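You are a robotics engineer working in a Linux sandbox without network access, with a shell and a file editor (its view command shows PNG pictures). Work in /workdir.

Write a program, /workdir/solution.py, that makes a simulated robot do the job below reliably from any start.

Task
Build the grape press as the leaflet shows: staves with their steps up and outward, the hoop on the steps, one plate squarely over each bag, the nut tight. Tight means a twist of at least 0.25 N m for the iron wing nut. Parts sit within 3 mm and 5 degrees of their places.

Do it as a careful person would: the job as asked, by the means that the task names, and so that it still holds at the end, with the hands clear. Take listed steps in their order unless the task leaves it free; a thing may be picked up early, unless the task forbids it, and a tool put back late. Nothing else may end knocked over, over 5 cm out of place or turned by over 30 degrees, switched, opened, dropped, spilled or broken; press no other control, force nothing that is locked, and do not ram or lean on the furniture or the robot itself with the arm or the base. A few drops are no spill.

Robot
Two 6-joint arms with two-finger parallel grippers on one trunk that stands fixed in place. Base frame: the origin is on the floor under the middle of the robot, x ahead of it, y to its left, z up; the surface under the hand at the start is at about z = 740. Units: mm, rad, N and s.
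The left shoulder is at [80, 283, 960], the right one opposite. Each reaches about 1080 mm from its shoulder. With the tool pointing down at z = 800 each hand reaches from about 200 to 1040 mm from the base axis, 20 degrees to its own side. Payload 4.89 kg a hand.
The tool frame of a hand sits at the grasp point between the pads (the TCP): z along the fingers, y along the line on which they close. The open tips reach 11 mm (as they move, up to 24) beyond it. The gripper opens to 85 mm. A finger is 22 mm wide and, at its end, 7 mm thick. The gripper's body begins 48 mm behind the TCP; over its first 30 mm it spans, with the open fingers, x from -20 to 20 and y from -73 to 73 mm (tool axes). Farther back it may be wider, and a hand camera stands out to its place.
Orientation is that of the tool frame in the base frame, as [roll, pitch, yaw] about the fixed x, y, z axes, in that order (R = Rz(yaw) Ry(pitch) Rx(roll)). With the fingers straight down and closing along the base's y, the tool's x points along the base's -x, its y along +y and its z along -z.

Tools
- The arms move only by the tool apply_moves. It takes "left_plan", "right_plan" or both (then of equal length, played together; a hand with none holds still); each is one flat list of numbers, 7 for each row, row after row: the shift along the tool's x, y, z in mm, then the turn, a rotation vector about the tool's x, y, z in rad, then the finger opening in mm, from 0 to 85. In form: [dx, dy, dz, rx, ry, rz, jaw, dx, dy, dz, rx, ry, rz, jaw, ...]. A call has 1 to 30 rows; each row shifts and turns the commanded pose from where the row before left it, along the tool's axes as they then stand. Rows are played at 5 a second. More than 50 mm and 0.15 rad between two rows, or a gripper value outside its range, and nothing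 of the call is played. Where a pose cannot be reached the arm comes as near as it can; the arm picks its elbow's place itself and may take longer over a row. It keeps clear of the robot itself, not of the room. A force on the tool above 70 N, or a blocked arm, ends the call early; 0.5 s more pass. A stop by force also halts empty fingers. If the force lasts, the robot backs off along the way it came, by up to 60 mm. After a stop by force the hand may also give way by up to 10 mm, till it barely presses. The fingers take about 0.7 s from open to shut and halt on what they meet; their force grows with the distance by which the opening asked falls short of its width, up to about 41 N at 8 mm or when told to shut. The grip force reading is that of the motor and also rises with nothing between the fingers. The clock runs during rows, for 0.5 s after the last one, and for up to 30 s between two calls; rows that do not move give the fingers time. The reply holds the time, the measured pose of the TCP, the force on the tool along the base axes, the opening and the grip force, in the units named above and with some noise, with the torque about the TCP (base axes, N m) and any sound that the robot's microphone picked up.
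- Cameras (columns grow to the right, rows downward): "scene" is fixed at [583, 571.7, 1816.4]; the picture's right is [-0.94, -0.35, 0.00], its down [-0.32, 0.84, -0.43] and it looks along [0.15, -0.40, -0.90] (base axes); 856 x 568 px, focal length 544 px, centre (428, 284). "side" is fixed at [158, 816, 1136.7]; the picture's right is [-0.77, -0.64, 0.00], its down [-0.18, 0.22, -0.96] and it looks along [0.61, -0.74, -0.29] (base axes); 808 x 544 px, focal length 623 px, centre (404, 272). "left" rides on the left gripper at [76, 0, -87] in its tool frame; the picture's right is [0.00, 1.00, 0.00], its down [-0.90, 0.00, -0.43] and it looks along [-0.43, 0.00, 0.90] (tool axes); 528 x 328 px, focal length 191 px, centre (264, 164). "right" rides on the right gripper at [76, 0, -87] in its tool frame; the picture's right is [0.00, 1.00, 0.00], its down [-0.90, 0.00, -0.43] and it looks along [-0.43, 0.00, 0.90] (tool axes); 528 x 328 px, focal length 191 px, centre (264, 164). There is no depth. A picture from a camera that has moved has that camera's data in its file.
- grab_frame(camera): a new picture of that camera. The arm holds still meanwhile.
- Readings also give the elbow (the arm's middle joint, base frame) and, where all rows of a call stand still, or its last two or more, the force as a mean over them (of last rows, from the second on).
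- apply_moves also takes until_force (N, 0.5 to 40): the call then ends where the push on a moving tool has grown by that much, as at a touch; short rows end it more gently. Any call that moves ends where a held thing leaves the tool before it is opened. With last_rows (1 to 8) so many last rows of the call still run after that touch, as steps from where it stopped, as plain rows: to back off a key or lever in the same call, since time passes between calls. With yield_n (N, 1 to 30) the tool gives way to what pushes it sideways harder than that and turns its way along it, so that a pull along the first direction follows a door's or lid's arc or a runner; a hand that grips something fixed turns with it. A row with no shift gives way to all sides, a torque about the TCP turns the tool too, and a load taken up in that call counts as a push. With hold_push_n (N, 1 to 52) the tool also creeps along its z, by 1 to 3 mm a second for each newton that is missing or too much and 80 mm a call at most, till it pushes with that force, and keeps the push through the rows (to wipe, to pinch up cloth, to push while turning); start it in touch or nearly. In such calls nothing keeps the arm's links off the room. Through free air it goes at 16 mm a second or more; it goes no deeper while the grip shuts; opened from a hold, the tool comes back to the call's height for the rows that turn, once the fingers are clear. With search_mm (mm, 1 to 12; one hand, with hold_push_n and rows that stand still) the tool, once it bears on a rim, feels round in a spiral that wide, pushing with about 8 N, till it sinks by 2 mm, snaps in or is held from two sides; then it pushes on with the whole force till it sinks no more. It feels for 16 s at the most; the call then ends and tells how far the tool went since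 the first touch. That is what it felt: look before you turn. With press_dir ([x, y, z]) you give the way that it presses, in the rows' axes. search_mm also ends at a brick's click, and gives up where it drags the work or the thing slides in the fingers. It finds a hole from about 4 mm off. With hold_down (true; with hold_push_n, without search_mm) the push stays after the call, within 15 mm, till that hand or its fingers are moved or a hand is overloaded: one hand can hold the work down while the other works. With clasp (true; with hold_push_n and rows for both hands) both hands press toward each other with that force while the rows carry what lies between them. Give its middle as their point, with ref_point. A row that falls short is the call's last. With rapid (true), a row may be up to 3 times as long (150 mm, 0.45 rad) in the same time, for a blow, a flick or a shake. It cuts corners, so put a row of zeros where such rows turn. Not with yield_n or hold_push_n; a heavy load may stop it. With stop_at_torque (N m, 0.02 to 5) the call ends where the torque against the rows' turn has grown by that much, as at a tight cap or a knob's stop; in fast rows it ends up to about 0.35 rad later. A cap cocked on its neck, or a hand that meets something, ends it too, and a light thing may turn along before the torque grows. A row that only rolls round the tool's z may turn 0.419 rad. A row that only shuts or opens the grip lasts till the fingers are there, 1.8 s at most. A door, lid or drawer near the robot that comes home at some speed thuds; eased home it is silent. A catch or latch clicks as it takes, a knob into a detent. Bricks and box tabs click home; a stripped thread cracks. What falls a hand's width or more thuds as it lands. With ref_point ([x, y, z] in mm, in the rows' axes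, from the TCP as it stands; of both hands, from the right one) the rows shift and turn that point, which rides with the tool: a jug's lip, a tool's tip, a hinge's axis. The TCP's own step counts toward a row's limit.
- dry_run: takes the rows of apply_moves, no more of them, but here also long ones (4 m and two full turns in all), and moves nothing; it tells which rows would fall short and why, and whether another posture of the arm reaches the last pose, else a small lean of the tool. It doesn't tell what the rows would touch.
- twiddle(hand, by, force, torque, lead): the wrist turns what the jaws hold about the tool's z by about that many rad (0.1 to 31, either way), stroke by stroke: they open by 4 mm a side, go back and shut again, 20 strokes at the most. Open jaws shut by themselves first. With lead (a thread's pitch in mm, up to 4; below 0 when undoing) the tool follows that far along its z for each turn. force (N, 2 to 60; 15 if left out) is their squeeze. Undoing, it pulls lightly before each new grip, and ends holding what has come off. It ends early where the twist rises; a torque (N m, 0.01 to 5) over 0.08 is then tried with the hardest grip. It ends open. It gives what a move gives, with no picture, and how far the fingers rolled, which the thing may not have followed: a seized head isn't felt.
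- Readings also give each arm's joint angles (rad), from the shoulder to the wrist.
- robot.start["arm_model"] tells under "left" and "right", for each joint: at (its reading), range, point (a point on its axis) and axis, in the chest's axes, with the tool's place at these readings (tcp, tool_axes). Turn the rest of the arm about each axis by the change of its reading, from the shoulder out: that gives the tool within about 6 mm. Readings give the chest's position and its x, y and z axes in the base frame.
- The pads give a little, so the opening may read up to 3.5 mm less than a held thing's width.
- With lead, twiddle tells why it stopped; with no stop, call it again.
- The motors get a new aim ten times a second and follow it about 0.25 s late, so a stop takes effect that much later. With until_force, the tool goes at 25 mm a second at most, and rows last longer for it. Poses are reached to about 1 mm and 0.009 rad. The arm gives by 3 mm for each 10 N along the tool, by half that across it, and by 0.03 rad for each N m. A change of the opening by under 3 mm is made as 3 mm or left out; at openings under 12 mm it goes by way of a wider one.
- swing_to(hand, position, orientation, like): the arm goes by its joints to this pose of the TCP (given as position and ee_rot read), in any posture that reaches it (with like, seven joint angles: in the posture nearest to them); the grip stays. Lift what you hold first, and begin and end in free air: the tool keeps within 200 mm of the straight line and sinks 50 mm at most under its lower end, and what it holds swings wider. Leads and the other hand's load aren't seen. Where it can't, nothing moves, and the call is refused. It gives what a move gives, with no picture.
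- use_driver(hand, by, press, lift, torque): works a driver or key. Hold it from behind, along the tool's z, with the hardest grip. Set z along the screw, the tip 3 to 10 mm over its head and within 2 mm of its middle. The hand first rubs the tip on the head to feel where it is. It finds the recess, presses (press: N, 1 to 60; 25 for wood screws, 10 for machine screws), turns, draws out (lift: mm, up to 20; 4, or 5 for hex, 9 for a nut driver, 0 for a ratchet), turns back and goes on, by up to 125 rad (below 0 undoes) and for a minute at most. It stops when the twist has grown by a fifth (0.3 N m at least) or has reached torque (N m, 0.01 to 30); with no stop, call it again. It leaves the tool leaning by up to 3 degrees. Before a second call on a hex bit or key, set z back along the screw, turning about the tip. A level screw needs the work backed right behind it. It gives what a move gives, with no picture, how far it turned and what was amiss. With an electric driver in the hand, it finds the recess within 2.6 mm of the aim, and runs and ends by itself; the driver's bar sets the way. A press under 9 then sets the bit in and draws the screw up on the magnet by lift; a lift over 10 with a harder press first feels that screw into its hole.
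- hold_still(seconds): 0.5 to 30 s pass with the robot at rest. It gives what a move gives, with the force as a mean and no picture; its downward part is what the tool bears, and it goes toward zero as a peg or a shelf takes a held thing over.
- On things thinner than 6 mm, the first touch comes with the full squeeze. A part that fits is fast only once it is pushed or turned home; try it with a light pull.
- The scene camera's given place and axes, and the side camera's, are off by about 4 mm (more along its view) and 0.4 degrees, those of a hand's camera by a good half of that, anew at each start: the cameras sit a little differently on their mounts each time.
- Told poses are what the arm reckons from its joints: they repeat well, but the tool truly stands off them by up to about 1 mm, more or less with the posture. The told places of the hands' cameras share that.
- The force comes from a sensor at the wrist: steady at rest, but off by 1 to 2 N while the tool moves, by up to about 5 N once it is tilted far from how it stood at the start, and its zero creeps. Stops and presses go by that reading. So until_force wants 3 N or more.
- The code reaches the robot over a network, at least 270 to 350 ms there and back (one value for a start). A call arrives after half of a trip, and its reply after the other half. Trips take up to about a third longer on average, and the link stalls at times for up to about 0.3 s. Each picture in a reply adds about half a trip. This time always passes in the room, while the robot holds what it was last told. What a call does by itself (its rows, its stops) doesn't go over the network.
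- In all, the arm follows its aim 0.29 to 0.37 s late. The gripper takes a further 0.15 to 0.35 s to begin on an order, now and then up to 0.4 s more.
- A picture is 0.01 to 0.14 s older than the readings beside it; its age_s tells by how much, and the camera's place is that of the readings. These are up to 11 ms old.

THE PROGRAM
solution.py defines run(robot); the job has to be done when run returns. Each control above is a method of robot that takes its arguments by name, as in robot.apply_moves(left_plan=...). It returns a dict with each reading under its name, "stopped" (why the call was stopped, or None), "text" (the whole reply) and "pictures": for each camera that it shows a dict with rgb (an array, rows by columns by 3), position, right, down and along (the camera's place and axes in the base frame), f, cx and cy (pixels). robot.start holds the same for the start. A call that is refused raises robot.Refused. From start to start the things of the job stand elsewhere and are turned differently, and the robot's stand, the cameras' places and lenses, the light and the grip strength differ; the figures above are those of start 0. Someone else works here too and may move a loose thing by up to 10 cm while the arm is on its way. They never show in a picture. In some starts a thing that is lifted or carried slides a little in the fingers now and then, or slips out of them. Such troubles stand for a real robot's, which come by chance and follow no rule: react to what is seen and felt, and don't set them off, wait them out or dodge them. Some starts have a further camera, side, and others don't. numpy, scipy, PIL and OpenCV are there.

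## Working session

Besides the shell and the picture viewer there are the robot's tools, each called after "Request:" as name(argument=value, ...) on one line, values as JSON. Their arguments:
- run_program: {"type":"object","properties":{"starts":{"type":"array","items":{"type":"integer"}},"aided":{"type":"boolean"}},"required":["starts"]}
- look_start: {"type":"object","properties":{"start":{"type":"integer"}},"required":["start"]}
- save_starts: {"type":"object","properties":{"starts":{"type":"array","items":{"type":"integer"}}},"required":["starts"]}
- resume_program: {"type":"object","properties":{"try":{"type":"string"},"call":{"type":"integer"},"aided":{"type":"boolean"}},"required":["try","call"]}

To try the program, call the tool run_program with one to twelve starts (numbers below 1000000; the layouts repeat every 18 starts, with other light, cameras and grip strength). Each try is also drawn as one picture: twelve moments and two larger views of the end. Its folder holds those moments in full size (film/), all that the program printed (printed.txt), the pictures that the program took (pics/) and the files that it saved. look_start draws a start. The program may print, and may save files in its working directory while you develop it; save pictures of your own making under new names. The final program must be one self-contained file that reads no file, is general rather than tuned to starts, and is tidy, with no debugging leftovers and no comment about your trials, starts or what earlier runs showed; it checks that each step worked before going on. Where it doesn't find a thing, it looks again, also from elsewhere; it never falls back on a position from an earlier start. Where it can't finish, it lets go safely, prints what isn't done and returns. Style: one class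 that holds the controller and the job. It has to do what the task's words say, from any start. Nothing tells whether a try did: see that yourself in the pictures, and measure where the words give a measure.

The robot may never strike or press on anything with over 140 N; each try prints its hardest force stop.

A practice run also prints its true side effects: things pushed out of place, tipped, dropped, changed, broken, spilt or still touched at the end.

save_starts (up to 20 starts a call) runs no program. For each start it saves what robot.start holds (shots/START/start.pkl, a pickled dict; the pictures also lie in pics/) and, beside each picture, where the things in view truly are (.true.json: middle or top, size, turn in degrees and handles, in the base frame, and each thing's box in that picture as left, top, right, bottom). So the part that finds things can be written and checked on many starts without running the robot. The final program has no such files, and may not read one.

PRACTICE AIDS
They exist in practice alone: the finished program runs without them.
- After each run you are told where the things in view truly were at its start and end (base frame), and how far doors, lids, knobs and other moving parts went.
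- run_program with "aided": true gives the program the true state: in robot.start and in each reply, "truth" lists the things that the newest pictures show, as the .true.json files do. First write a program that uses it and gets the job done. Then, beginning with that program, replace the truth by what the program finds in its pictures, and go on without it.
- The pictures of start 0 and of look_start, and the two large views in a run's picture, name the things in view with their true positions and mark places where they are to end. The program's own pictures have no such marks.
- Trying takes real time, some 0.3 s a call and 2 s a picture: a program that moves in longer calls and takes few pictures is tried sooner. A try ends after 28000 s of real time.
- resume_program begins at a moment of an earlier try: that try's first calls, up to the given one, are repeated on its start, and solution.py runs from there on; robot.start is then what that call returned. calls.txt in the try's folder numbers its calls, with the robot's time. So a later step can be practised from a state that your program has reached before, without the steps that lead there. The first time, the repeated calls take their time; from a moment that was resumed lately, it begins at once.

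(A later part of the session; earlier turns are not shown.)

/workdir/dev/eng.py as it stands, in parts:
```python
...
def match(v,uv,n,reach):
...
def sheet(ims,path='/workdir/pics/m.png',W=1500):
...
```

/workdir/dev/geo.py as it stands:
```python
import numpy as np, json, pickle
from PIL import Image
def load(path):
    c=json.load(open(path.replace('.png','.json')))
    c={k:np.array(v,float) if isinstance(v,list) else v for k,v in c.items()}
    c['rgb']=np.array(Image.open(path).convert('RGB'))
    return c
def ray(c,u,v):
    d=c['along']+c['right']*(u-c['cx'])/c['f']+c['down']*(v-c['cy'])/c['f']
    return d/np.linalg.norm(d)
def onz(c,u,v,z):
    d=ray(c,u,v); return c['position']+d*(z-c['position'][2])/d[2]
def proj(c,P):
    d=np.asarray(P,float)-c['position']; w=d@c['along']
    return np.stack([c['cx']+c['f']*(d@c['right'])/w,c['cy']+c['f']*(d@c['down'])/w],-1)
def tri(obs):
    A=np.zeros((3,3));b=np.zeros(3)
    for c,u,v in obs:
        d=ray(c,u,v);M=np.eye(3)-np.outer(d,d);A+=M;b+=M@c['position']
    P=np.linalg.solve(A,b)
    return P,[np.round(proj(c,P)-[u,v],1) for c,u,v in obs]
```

View /workdir/pics/m.png

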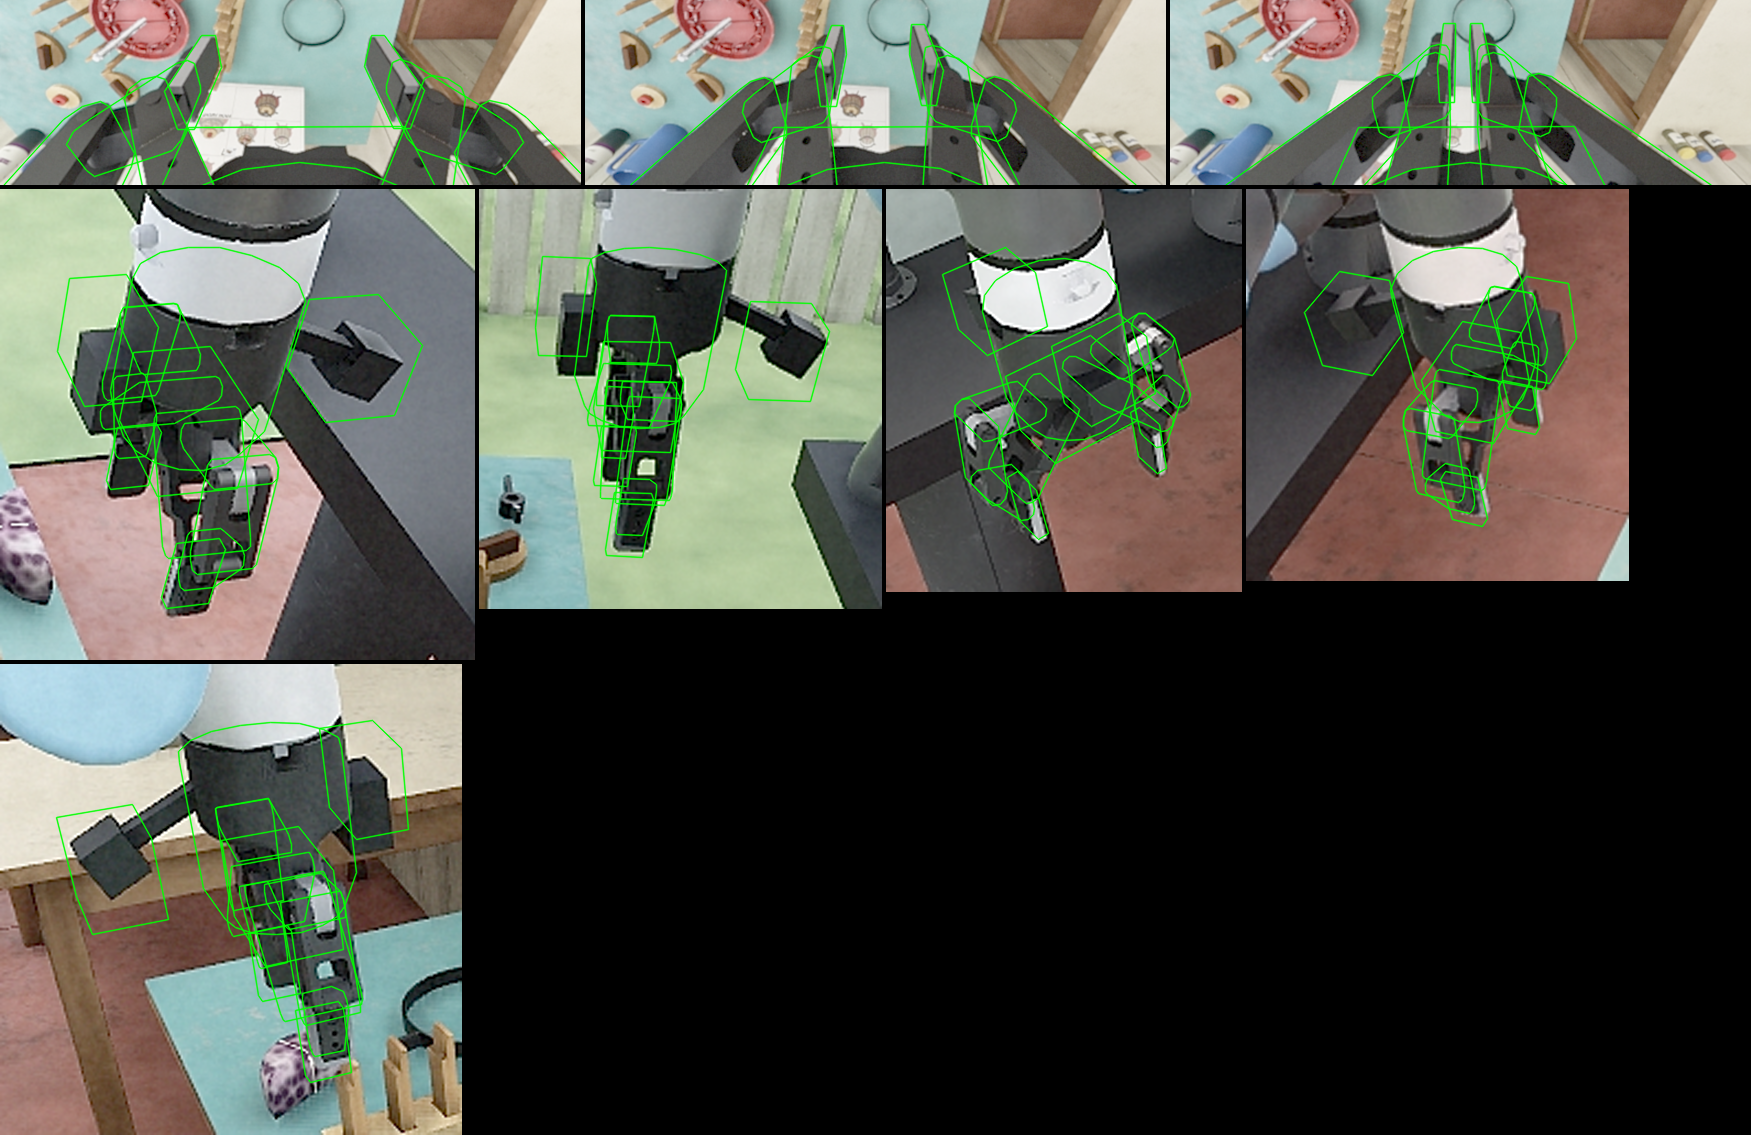

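```bash
mkdir -p /workdir/src; cd /workdir/src; cat > a_shapes.py <<'E'
"""Builds the grape press: bags, staves, hoop, half plates, block and wing nut.

Every part has a model made of convex solids. The models are searched for by colour,
fitted to the edges in the hand cameras' pictures, and used to plan grips and paths.
Units are mm, rad and N; a pose is a 4 x 4 matrix in the base frame.
"""
import itertools
from functools import lru_cache
from types import SimpleNamespace as Record

import cv2
import numpy as np
from numpy.linalg import inv, norm
from scipy.optimize import least_squares
from scipy.spatial import ConvexHull, cKDTree
from scipy.spatial.transform import Rotation

PI = np.pi
HANDS = ("left", "right")
SIDE = {"left": 1, "right": -1}
TABLE = 740.0

# The press, in heights over the table and distances from the spindle.
FLOOR, SOCKET_TOP, SPINDLE_TOP, SOCKET_RADIUS = 45.0, 59.0, 185.0, 76.5
STEP, STAVE_TOP, BAG_TOP, PLATE_TOP, BLOCK_TOP = 78.0, 100.0, 50.0, 37.5, 26.0
RACK_FLOOR, RACK_TOP, RACK_PITCH = 6.0, 22.0, 46.0


# ---------------------------------------------------------------- poses and solids

def frame(shift=(0, 0, 0), turn=(0, 0, 0)):
    pose = np.eye(4)
    pose[:3, :3] = Rotation.from_rotvec(np.array(turn, float)).as_matrix()
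    pose[:3, 3] = shift
    return pose


def yawed(angle):
    return frame(turn=(0, 0, angle))


def lifted(pose, height):
    return frame((0, 0, height)) @ pose


def apply(pose, points):
    return np.asarray(points, float) @ pose[:3, :3].T + pose[:3, 3]


def turn_of(pose):
    return Rotation.from_matrix(pose[:3, :3]).as_rotvec()


def yaw_of(pose):
    return np.arctan2(pose[1, 0], pose[0, 0])


def gap(first, second):
    """Distance and angle between two poses."""
    between = inv(first) @ second
    return norm(between[:3, 3]), norm(turn_of(between))


def blend(first, second, share):
    """The pose at that share of the straight way from one pose to another."""
    between = inv(first) @ second
    return first @ frame(between[:3, 3] * share, turn_of(between) * share)


def circle(count):
    return np.arange(count) * 2 * PI / count


def box(xs, ys, zs):
    return np.array(list(itertools.product(xs, ys, zs)), float)


def slab(outline, half_width):
    return np.array([(x, y, z) for x, z in outline for y in (-half_width, half_width)], float)


def lathe(outline, angles):
    return np.array([(r * np.cos(a), r * np.sin(a), z) for r, z in outline for a in angles])


def ring(outline, count):
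    return [lathe(outline, (a, a + 2 * PI / count)) for a in circle(count)]


def segment(radius, chord, z):
    """The part of a circle beyond a chord that lies at that distance along x."""
    end = np.arccos(chord / radius)
    return lathe([(radius, z)], np.linspace(-end, end, 25))


def skin(solid, spacing):
    """Points all over the surface of a convex solid."""
    points = []
    for corners in solid[ConvexHull(solid).simplices]:
        sides = norm(corners - np.roll(corners, 1, axis=0), axis=1)
        a, b, c = np.roll(corners, 1 - int(sides.argmin()), axis=0)
        along = np.linspace(0, 1, int(sides.max() / spacing) + 2)[:, None, None]
        across = np.linspace(0, 1, int(sides.min() / spacing) + 2)[None, :, None]
        points.append((c + along * (a + across * (b - a) - c)).reshape(-1, 3))
    return np.vstack(points)


def thinned(points, spacing):
    return points[np.unique(np.round(points / spacing), axis=0, return_index=True)[1]]


def depths(shape, points):
    """For each point and each solid of the shape, how far outside of it the point lies."""
    beyond = points @ shape.planes[:, :3].T + shape.planes[:, 3]
    return np.maximum.reduceat(beyond, shape.starts, axis=1)


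def hides(shape, points, eye):
    """Which points the shape hides from the eye; all in the shape's own frame."""
    at_point = points @ shape.planes[:, :3].T + shape.planes[:, 3]
    at_eye = shape.planes[:, :3] @ eye + shape.planes[:, 3]
    crossing = at_point / (at_point - at_eye + 1e-9)
    enter = np.where(at_point > 0, np.where(at_eye > 0, 2, crossing), 0)
    leave = np.where((at_point <= 0) & (at_eye > 0), crossing, 1)
    return (np.maximum.reduceat(enter, shape.starts, axis=1)
            < np.minimum.reduceat(leave, shape.starts, axis=1)).any(axis=1)


def make_shape(solids, spacing=2.5):
    """Planes, edge points and surface points of a list of (colour, convex solid)."""
    planes, rows = [], []
    for _, solid in solids:
        hull = ConvexHull(solid)
        faces = hull.equations
        planes.append(faces[np.unique(faces.round(4), axis=0, return_index=True)[1]])
        for face, corner in np.ndindex(hull.neighbors.shape):
            other = hull.neighbors[face, corner]
            if other > face and faces[face, :3] @ faces[other, :3] < 0.9995:
                a, b = solid[np.delete(hull.simplices[face], corner)]
                count = max(1, int(norm(b - a) / spacing))
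                rows += [(a + (b - a) * (i + 0.5) / count, (b - a) / norm(b - a),
                          faces[face, :3], faces[other, :3]) for i in range(count)]
    cloud = thinned(np.vstack([skin(solid, spacing) for _, solid in solids]), spacing)
    shape = Record(planes=np.vstack(planes), starts=np.cumsum([0] + [len(p) for p in planes[:-1]]),
                   colours=[colour for colour, _ in solids], cloud=cloud,
                   middle=(cloud.min(axis=0) + cloud.max(axis=0)) / 2,
                   radius=norm(np.ptp(cloud, axis=0)) / 2)
    points, tangents, first, second = np.array(rows).transpose(1, 0, 2)
    cosine = (first * second).sum(axis=1, keepdims=True)
    sine = np.sqrt(1 - cosine ** 2 + 1e-9)
    over_first, over_second, over_edge = (
        depths(shape, points + 0.1 * way).min(axis=1) < 0
        for way in (first / 2 + (cosine * first - second) / sine,
                    second / 2 + (cosine * second - first) / sine, first + second))
    real = ~(over_first & over_second) & (over_edge | ~(over_first | over_second))
    out = np.where(over_edge[:, None], np.where(over_first, 1, -1)[:, None] * (second - first),
                   first + second)
    shape.edges = Record(points=points[real], tangents=tangents[real], out=out[real],
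                         first=first[real], second=second[real], nook=over_edge[real],
                         sharp=cosine[real, 0] < 0.85)
    return shape


@lru_cache(None)
def model(kind):
    """The shape of a thing; its origin is where it stands, on its axis if it has one."""
    if kind == "press":
        solids = [lathe([(102, FLOOR), (100, 42)], circle(48))]
        solids += ring([(101, FLOOR), (107.8, 58), (112.2, 58), (106.3, 41.5), (101, 42)], 60)
        solids.append(box((-1.7, 1.7), (-62.5, 62.5), (FLOOR, 53)))
        for angle, side in itertools.product(circle(12) + PI / 12, range(4)):
            near, half = (15, 5) if side % 2 else (8, 10)
            wall = slab([(near, FLOOR), (near, SOCKET_TOP - 2.8), (near + 3.8, SOCKET_TOP),
                         (near + 3.8, FLOOR)], half)
            solids.append(apply(yawed(angle) @ frame((SOCKET_RADIUS, 0, 0)) @ yawed(side * PI / 2),
                                wall))
        solids.append(box((-138, -108), (-5, 5), (36, 44)))
        return make_shape([("red", solid) for solid in solids], 3.0)
    if kind == "spindle":
        outline = [(8, FLOOR), (8, SPINDLE_TOP - 3), (6, SPINDLE_TOP)]
        return make_shape([("white", lathe(outline, circle(16)))])
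    if kind == "stave":
        tongue = [(-7, STEP), (-7, STAVE_TOP), (-1.7, STAVE_TOP), (0.9, 93), (0.9, STEP)]
        return make_shape([("wood", box((-7, 7), (-14.2, 14.2), (0, STEP))),
                           ("wood", slab(tongue, 14.2))], 2.0)
    if kind == "rack":
        return make_shape([("wood", box((-138, 138), (-28, 28), (0, RACK_TOP)))], 3.0)
    if kind == "bag":
        levels = [(3.4, 0), (0, 8), (0, 41), (3.2, BAG_TOP)]
        shape = make_shape([("purple", np.vstack([segment(62 - cut, 18 + cut, z)
                                                  for cut, z in levels]))])
        shape.edges.sharp[:] = False
        return shape
    if kind == "hoop":
        solids = ring([(79.4, 0), (79.4, 16), (82.4, 16), (82.4, 0)], 60)
        solids += [box((-2.7, 2.7), (82.2 * end, 106 * end), (0.3, 15.7)) for end in (-1, 1)]
        return make_shape([("iron", solid) for solid in solids])
    if kind == "plate":
        return make_shape([("wood", np.vstack([segment(66.3, 0.8, z) for z in (0, 13.5)])),
                           ("bar", box((26.3, 42.2), (-39.7, 39.7), (13.5, PLATE_TOP)))])
    if kind == "block":
        boss = ring([(8.7, 12), (8.7, BLOCK_TOP), (19.8, BLOCK_TOP), (19.8, 12)], 30)
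        return make_shape([("wood", lathe([(48, 0), (48, 12)], circle(60)))]
                          + [("red", solid) for solid in boss])
    if kind == "nut":
        wing = slab([(15, 4), (15, 19), (45, 29.7), (49.6, 26), (49.6, 17), (45, 10.6)], 3.4)
        solids = ring([(8.3, 0), (8.3, 21.8), (16, 21.8), (16, 0)], 30)
        solids += [apply(yawed(end * PI / 2), wing) for end in (-1, 1)]
        return make_shape([("iron", solid) for solid in solids], 2.0)
    if kind == "leaflet":
        return make_shape([("white", slab([(0, 0), (150, 0), (150, 272), (0, 5)], 210))], 8.0)
    return make_shape([("blue", lathe([(45, 0), (60, 160)], circle(16)))], 8.0)


def finger_tip(opening):
    """How far the finger tips reach beyond the TCP."""
    return 10.6 + 0.93 * (np.sqrt(57.15 ** 2 - (opening / 2 - 4.9) ** 2) - 43)


@lru_cache(None)
def gripper(opening):
    """The convex solids of a hand in its tool frame, pads first, and points on them."""
    def link(joints, half_width):
        return np.array([(x, y + 6.3 * np.cos(a), z + 6.3 * np.sin(a))
                         for y, z in joints for a in circle(8) for x in (-half_width, half_width)])

    spread, tip = opening / 2 - 4.9, finger_tip(opening)
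    drive = 0.588 - np.arcsin(spread / 57.15)
    inner, outer = (12.7 + spread, tip - 44.5), (30.6 + spread, tip - 51)
    knuckle = (30.6 + 31.8 * np.cos(drive), -83.5 + 31.8 * np.sin(drive))
    finger = [box((-11, 11), (opening / 2, opening / 2 + 7), (tip - 38, tip)),
              link([inner, outer, (opening / 2 + 8, tip - 23)], 7.5),
              link([(12.7, -77), inner], 19), link([knuckle, outer], 13.5),
              link([(30.6, -83.5), knuckle], 13.5)]
    solids = [solid * (1, end, 1) for solid in finger for end in (1, -1)]
    solids += [box((-19, 19), (-30, 30), (-98, -50)), lathe([(39, -95), (39, -142)], circle(16)),
               box((60, 96), (-15, 15), (-117, -80)), box((-58, -37), (-20, 20), (-128, -84))]
    cloud = np.vstack([thinned(skin(solid, step), step)
                       for solid, step in zip(solids, [3] * 2 + [5] * 8 + [8] * 4)])
    return Record(solids=solids, cloud=cloud)
E
cat > b_vision.py <<'E'


# ---------------------------------------------------------------- pictures

def ramp(value, low, high):
    return np.clip((value - low) / (high - low), 0, 1)


def colour_maps(rgb):
    """For each colour of the scene, how much each pixel has it, from 0 to 1."""
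    logs = np.log(cv2.GaussianBlur(rgb.astype(np.float32), (0, 0), 0.7) + 8)
    red, blue = logs[..., 0] - logs[..., 1], logs[..., 2] - logs[..., 1]
    light, hue, chroma = logs.mean(axis=2), np.degrees(np.arctan2(blue, red)), np.hypot(red, blue)

    def hues(low, high):
        return ramp(hue, low - 6, low + 6) * ramp(hue, high + 6, high - 6)

    return {
        "table": ramp(red, -0.1, -0.22) * ramp(np.abs(blue), 0.3, 0.2) * ramp(light, 3.8, 4.2),
        "red": hues(-16, 14) * ramp(chroma, 0.3, 0.5),
        "wood": hues(-88, -42) * ramp(chroma, 0.14, 0.28),
        "bar": hues(-46, -16) * ramp(chroma, 0.2, 0.35) * ramp(light, 4.9, 4.6),
        "purple": hues(12, 100) * ramp(chroma, 0.04, 0.14),
        "iron": ramp(light, 4.6, 4.25) * ramp(chroma, 0.42, 0.26),
        "white": ramp(light, 4.7, 5.0) * ramp(chroma, 0.2, 0.12),
        "blue": hues(110, 150) * ramp(chroma, 0.4, 0.6),
    }


def make_view(picture):
    pose = frame(picture["position"])
    axes = np.column_stack([picture["right"], picture["down"], picture["along"]])
    pose[:3, :3] = Rotation.from_matrix(axes).as_matrix()
    rgb = np.asarray(picture["rgb"])
    return Record(pose=pose, told=pose, focal=picture["f"], hand=None, maps=colour_maps(rgb),
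                  centre=np.array([picture["cx"], picture["cy"]]) - 0.5,
                  image=cv2.GaussianBlur(rgb.astype(np.float32), (0, 0), 0.5),
                  free=np.pad(np.ones(np.array(rgb.shape[:2]) - 4, np.float32), 2))


def project(view, points, camera=None):
    camera = view.pose if camera is None else camera
    seen = (points - camera[:3, 3]) @ camera[:3, :3]
    return view.centre + view.focal * seen[..., :2] / np.maximum(seen[..., 2:], 1)


def sample(image, pixels):
    """The image's values at a list or a grid of pixel positions; 0 outside of it."""
    grid = np.clip(pixels, -9, 9999).astype(np.float32).reshape(len(pixels), -1, 2)
    return cv2.remap(image, grid, None, cv2.INTER_LINEAR).reshape(pixels.shape[:-1]
                                                                  + image.shape[2:])


def mask_out(view, solids, margin):
    """Marks the pixels covered by these solids as not to be used."""
    for solid in solids:
        outline = cv2.convexHull(np.clip(project(view, solid), -9999, 9999).astype(np.int32))
        cv2.fillConvexPoly(view.free, outline, 0)
        cv2.polylines(view.free, [outline], True, 0, 2 * margin + 1)


def in_sight(view, points, things):
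    """Which points lie in the usable picture and are hidden by none of the things."""
    seen = sample(view.free, project(view, points)) > 0.99
    eye = view.pose[:3, 3]
    for thing in things:
        rays = points - eye
        middle = apply(thing.pose, thing.shape.middle) - eye
        share = np.clip(rays @ middle / (rays * rays).sum(axis=1), 0, 1)
        near = seen & (norm(rays * share[:, None] - middle, axis=1) < thing.shape.radius)
        if near.any():
            back = inv(thing.pose)
            seen[near] = ~hides(thing.shape, apply(back, points[near]), apply(back, eye))
    return seen


def match_edges(view, thing, others, reach):
    """Pairs the thing's visible edge points with the picture's edges within reach pixels."""
    edges, pose = thing.shape.edges, thing.pose
    rays = apply(inv(pose), view.pose[:3, 3]) - edges.points
    rays /= norm(rays, axis=1, keepdims=True)
    first, second = (edges.first * rays).sum(axis=1), (edges.second * rays).sum(axis=1)
    outline = (first * second < 0) & ~edges.nook
    inner = np.where(edges.nook, np.maximum(first, second) > 0.1,
                     edges.sharp & (np.minimum(first, second) > 0.05))
    chosen = np.flatnonzero(outline | (inner & (reach < 3)))
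    if len(chosen):
        nudged = apply(pose, edges.points[chosen] + 0.15 * edges.out[chosen])
        chosen = chosen[in_sight(view, nudged, [thing] + others)]
    if len(chosen) < 4:
        return None
    points, outline = edges.points[chosen], outline[chosen]
    pixels = project(view, apply(pose, points))
    along = project(view, apply(pose, points + edges.tangents[chosen])) - pixels
    length = norm(along, axis=1)
    along /= length[:, None] + 1e-9
    normals = along[:, ::-1] * (-1, 1)
    outward = project(view, apply(pose, points + edges.out[chosen])) - pixels
    normals *= np.where((outward * normals).sum(axis=1) < 0, -1, 1)[:, None]

    steps = np.arange(-reach - 1, reach + 1.01, 0.5)
    grid = pixels[:, None] + steps[:, None] * normals[:, None]
    profile = sum(sample(view.image, grid + side * along[:, None]) for side in (-0.8, 0, 0.8)) / 3
    slope = norm(profile[:, 2:] - profile[:, :-2], axis=2)
    before, here, after = slope[:, :-2], slope[:, 1:-1], slope[:, 2:]
    grid, steps = grid[:, 2:-2], steps[2:-2]
    own = np.minimum(sum(view.maps[colour] for colour in set(thing.shape.colours)), 1)
    inside, outside = (sample(own, grid + side * normals[:, None]) for side in (-1.5, 2))
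    fitting = np.where(outline[:, None], 0.03 + inside * (1 - 0.7 * outside), 1)
    score = (here * fitting * (here >= before) * (here > after) * np.exp(-(steps / reach) ** 2)
             * (sample(view.free, grid) > 0.99))
    best = np.arange(len(points)), score.argmax(axis=1)
    bend = np.minimum(before[best] - 2 * here[best] + after[best], -1e-6)
    offsets = steps[best[1]] + 0.5 * np.clip(0.5 * (before[best] - after[best]) / bend, -1, 1)
    strength = ramp(here[best], 3, 18) * (score[best] > 0) * ramp(fitting[best], 0.03, 0.25)
    cover = np.minimum(1, length * 2)
    return Record(view=view, thing=thing, points=points, normals=normals, cover=cover,
                  targets=pixels + offsets[:, None] * normals, weights=strength * np.sqrt(cover),
                  outline=outline, hit=(np.abs(offsets) < 1) & (strength > 0.2))


def misfit(match, pose, camera=None):
    pixels = project(match.view, apply(pose, match.points), camera)
    return ((pixels - match.targets) * match.normals).sum(axis=1) * match.weights


def robust_solve(residuals, start, scale):
    return least_squares(residuals, start, loss="cauchy", f_scale=scale, max_nfev=12,
                         x_scale="jac").x


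def fit_pose(views, group, others, play, axes=None, reaches=(7, 4, 2.5, 1.5, 1.5)):
    """Moves a rigid group of things onto their edges in the views.

    play says how far they may be off, as shifts and turns of the frame axes. Returns the
    share of their outline that the pictures confirm, and how many points were in sight.
    """
    if axes is None:
        axes = frame(apply(group[0].pose, group[0].shape.middle))
    play = np.array(play, float)
    loose = np.flatnonzero(play)
    starts = {id(thing): inv(axes) @ thing.pose for thing in group}

    def moved(values):
        change = np.zeros(6)
        change[loose] = values * play[loose]
        return axes @ frame(change[:3], change[3:])

    def residuals(values):
        pose = moved(values)
        return np.concatenate([misfit(m, pose @ starts[id(m.thing)]) for m in matches] + [values])

    values = np.zeros(len(loose))
    for reach in reaches:
        matches = [match_edges(view, thing, others + [t for t in group if t is not thing], reach)
                   for view in views for thing in group]
        matches = [match for match in matches if match]
        if not matches:
            return 0.0, 0
        if len(loose):
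            values = robust_solve(residuals, values, max(0.4, reach / 4))
        for thing in group:
            thing.pose = moved(values) @ starts[id(thing)]
    cover = np.concatenate([match.cover * match.outline for match in matches])
    hits = np.concatenate([match.hit for match in matches])
    return float(cover @ hits / max(cover.sum(), 1)), float(cover.sum())


def search(views, shape, rest, heights, low, high, yaws, count=1, cell=3.0):
    """The likeliest poses of a shape lying as in rest, as (score, pose), best first.

    Level cuts through the shape must show its colour from all sides, and their
    surroundings must not.
    """
    xs, ys = (np.arange(a, b, cell) for a, b in zip(low, high))
    half = int(norm(apply(rest, shape.cloud)[:, :2], axis=1).max() / cell) + 6
    span = np.arange(-half, half + 1) * cell
    layers = []
    for height in heights:
        cut = depths(shape, apply(inv(rest), box(span, span, [height])))
        colour = shape.colours[np.bincount(cut.argmin(axis=1)[cut.min(axis=1) < 0]).argmax()]
        inside = (cut.min(axis=1) < 1).reshape(len(span), -1).astype(np.uint8)
        away = cv2.distanceTransform(1 - inside, cv2.DIST_L2, 3) * cell
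        around = (away > 4) & (away < 14)
        kernel = (inside / inside.sum() - around / around.sum()).astype(np.float32)
        points = box(xs, ys, [TABLE + height]).reshape(len(xs), len(ys), 3)
        votes, weights = 0, 0.05
        for view in views:
            pixels = project(view, points)
            weight = (sample(view.free, pixels) * view.focal
                      / norm(points - view.pose[:3, 3], axis=2))
            votes = votes + weight * sample(view.maps[colour] - view.maps["table"], pixels)
            weights = weights + weight
        layers.append((np.maximum(votes / weights, -0.2).astype(np.float32), kernel))
    scores = np.zeros((len(yaws), len(xs), len(ys)), np.float32)
    for (index, yaw), (evidence, kernel) in itertools.product(enumerate(yaws), layers):
        spin = cv2.getRotationMatrix2D((half, half), np.degrees(yaw), 1)
        scores[index] += cv2.filter2D(evidence, -1, cv2.warpAffine(kernel, spin, kernel.shape),
                                      borderType=cv2.BORDER_CONSTANT) / len(layers)
    best, turns, found = scores.max(axis=0), scores.argmax(axis=0), []
    for _ in range(count):
        i, j = np.unravel_index(best.argmax(), best.shape)
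        pose = frame((xs[i], ys[j], TABLE), (0, 0, yaws[turns[i, j]]))
        found.append((float(best[i, j]), pose @ rest))
        best[np.hypot(*np.meshgrid(xs - xs[i], ys - ys[j], indexing="ij"))
             < min(shape.radius, 150)] = -1
    return found
E
cd ../dev; cat > t_search.py <<'E'
import pickle,sys,time,json,glob
exec(open('../src/a_shapes.py').read()+open('../src/b_vision.py').read())
np.set_printoptions(precision=1,suppress=True,linewidth=200)
from eng import sheet
CUTS={'press':[56],'rack':[19],'bag':[42],'hoop':[8],'plate':[11,35],'block':[10,24],'nut':[19],'leaflet':[4],'jug':[40,120]}
CUTS['press']=[44]
N={'rack':2,'bag':2,'plate':2}
Y={'press':[0],'rack':circle(120)[:60]+PI/2,'bag':circle(48),'hoop':circle(72)[:36],'plate':circle(48),'block':[0],'nut':circle(48)[:24],'leaflet':np.radians(np.arange(-40,41,2)),'jug':[0]}
ims=[];out={}
for s in range(18):
    d=pickle.load(open(f'../shots/{s}/start.pkl','rb'));vs=[]
    for c,p in d['pictures'].items():
        v=make_view(p);vs.append(v)
        for h in HANDS:
            T=frame(d[h+'_position'],Rotation.from_euler('xyz',d[h+'_ee_rot']).as_rotvec())
            if c==h: mask_out(v,[apply(T,x) for x in gripper(85).solids[:12]],3)
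    t0=time.time();o=[];v=vs[0];im=d['pictures']['scene']['rgb'].copy();out[s]={}
    for k in CUTS:
        f=search(vs,model(k),np.eye(4),CUTS[k],(400,-720),(1320,720),Y[k],N.get(k,1)+1)
        o.append(k[:3]+' '+'/'.join(f'{a:.2f}' for a,_ in f));out[s][k]=[p for _,p in f[:-1]]
        for a,p in f[:-1]:
            e=model(k).edges
            for q in project(v,apply(p,e.points[e.sharp|(k=='bag')][::3])): 
                if 0<=q[0]<855 and 0<=q[1]<567: im[int(q[1]+.5),int(q[0]+.5)]=(255,255,0)
    print(s,' '.join(o),out[s]['press'][0][:2,3],out[s]['leaflet'][0][:2,3]-out[s]['press'][0][:2,3],round(np.degrees(yaw_of(out[s]['leaflet'][0]))),f'{time.time()-t0:.1f}s')
    ims.append(im)
pickle.dump(out,open('coarse.pkl','wb'))
sheet([cv2.resize(i,None,fx=.68,fy=.68,interpolation=cv2.INTER_AREA) for i in ims[:6]],W=1800)
E
python3 t_search.py
```

```text
0 pre 0.67/0.12 rac 0.75/0.57/0.53 bag 0.89/0.77/0.69 hoo 0.33/0.12 pla 0.71/0.70/0.39 blo 0.62/0.35 nut 0.61/0.36 lea 0.49/0.43 jug 0.50/0.29 [748.   3.] [252. 186.] -4 3.6s
1 pre 0.54/0.11 rac 0.61/0.58/0.36 bag 0.76/0.73/0.62 hoo 0.28/0.11 pla 0.75/0.73/0.41 blo 0.56/0.35 nut 0.45/0.35 lea 0.53/0.28 jug 0.56/0.17 [802.  99.] [276. 228.] -8 3.0s
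2 pre 0.63/0.12 rac 0.69/0.68/0.36 bag 0.76/0.75/0.63 hoo 0.18/0.12 pla 0.73/0.42/0.37 blo 0.52/0.34 nut 0.51/0.49 lea 0.53/0.34 jug 0.39/0.22 [655. 111.] [249. 198.] 6 3.0s
3 pre 0.65/0.12 rac 0.75/0.61/0.37 bag 0.91/0.89/0.73 hoo 0.34/0.14 pla 0.83/0.77/0.42 blo 0.71/0.33 nut 0.65/0.40 lea 0.52/0.49 jug 0.45/0.19 [649.  96.] [294. 171.] 6 3.0s
4 pre 0.59/0.20 rac 0.75/0.64/0.43 bag 0.86/0.79/0.66 hoo 0.16/0.13 pla 0.77/0.76/0.41 blo 0.78/0.32 nut 0.79/0.40 lea 0.47/0.35 jug 0.42/0.19 [703.   0.] [294. 132.] 16 3.0s
5 pre 0.55/0.13 rac 0.62/0.58/0.38 bag 0.97/0.82/0.77 hoo 0.26/0.11 pla 0.86/0.79/0.46 blo 0.73/0.34 nut 0.72/0.47 lea 0.51/0.35 jug 0.49/0.40 [655.   3.] [303. 216.] 4 3.0s
6 pre 0.67/0.12 rac 0.74/0.71/0.52 bag 0.94/0.74/0.62 hoo 0.27/0.11 pla 0.79/0.77/0.44 blo 0.65/0.31 nut 0.56/0.45 lea 0.55/0.28 jug 0.42/0.24 [655.  51.] [276. 243.] -10 3.0s
7 pre 0.49/0.15 rac 0.69/0.55/0.38 bag 0.95/0.76/0.72 hoo 0.49/0.15 pla 0.62/0.57/0.38 blo 0.57/0.31 nut 0.47/0.46 lea 0.48/0.30 jug 0.52/0.34 [703.  42.] [252. 234.] -4 3.0s
8 pre 0.73/0.16 rac 0.81/0.74/0.59 bag 0.86/0.71/0.71 hoo 0.13/0.10 pla 0.70/0.64/0.39 blo 0.61/0.33 nut 0.41/0.39 lea 0.49/0.35 jug 0.47/0.30 [703.   0.] [279. 261.] -10 3.0s
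9 pre 0.60/0.13 rac 0.81/0.64/0.41 bag 0.88/0.74/0.70 hoo 0.23/0.13 pla 0.65/0.62/0.42 blo 0.57/0.32 nut 0.53/0.42 lea 0.54/0.28 jug 0.50/0.46 [706. -99.] [324. 222.] -2 3.1s
10 pre 0.54/0.13 rac 0.65/0.63/0.33 bag 0.97/0.92/0.77 hoo 0.27/0.15 pla 0.84/0.58/0.45 blo 0.73/0.30 nut 0.71/0.47 lea 0.44/0.39 jug 0.46/0.26 [649.  51.] [246. 351.] 0 3.2s
11 pre 0.62/0.11 rac 0.74/0.69/0.34 bag 0.86/0.79/0.69 hoo 0.27/0.16 pla 0.59/0.57/0.37 blo 0.50/0.30 nut 0.35/0.34 lea 0.50/0.41 jug 0.57/0.23 [805. -54.] [228. 303.] 2 3.1s
12 pre 0.64/0.13 rac 0.76/0.75/0.46 bag 0.87/0.75/0.69 hoo 0.39/0.12 pla 0.78/0.52/0.45 blo 0.64/0.30 nut 0.49/0.44 lea 0.49/0.44 jug 0.46/0.33 [706.  -6.] [189. 171.] 2 3.1s
13 pre 0.63/0.11 rac 0.66/0.65/0.35 bag 0.96/0.83/0.73 hoo 0.41/0.13 pla 0.77/0.76/0.41 blo 0.71/0.37 nut 0.72/0.47 lea 0.62/0.37 jug 0.42/0.35 [652.  45.] [321. 228.] 0 3.0s
14 pre 0.66/0.22 rac 0.80/0.52/0.44 bag 0.89/0.82/0.66 hoo 0.27/0.13 pla 0.76/0.75/0.39 blo 0.69/0.38 nut 0.71/0.45 lea 0.51/0.38 jug 0.49/0.47 [700.  99.] [222. 237.] 2 3.0s
15 pre 0.62/0.12 rac 0.71/0.59/0.37 bag 0.88/0.78/0.76 hoo 0.60/0.15 pla 0.77/0.73/0.45 blo 0.68/0.34 nut 0.75/0.39 lea 0.50/0.27 jug 0.38/0.22 [700.  51.] [291. 255.] -12 3.0s
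16 pre 0.60/0.15 rac 0.67/0.55/0.53 bag 0.87/0.74/0.70 hoo 0.17/0.11 pla 0.78/0.53/0.45 blo 0.61/0.30 nut 0.57/0.56 lea 0.54/0.43 jug 0.51/0.23 [652.   0.] [267. 231.] 18 3.0s
17 pre 0.62/0.25 rac 0.83/0.69/0.50 bag 0.88/0.72/0.68 hoo 0.23/0.12 pla 0.77/0.76/0.42 blo 0.68/0.31 nut 0.70/0.48 lea 0.48/0.36 jug 0.44/0.18 [703.  51.] [252. 276.] 6 3.1s
```

```bash
cd /workdir; ls; ls src dev runs; wc -l src/* dev/*.py
```

```text
dev
pics
runs
shots
solution.py
src
start0
dev:
coarse.pkl
eng.py
fit0.pkl
fit0.py
geo.py
grip0.py
lib0.py
meas.py
mont.py
t_search.py

runs:
002_start1
003_start0
004_start0
005_start0

src:
a_shapes.py
b_vision.py
  240 src/a_shapes.py
  207 src/b_vision.py
   97 dev/eng.py
   95 dev/fit0.py
   21 dev/geo.py
   30 dev/grip0.py
   41 dev/lib0.py
   38 dev/meas.py
   17 dev/mont.py
   28 dev/t_search.py
  814 total
```

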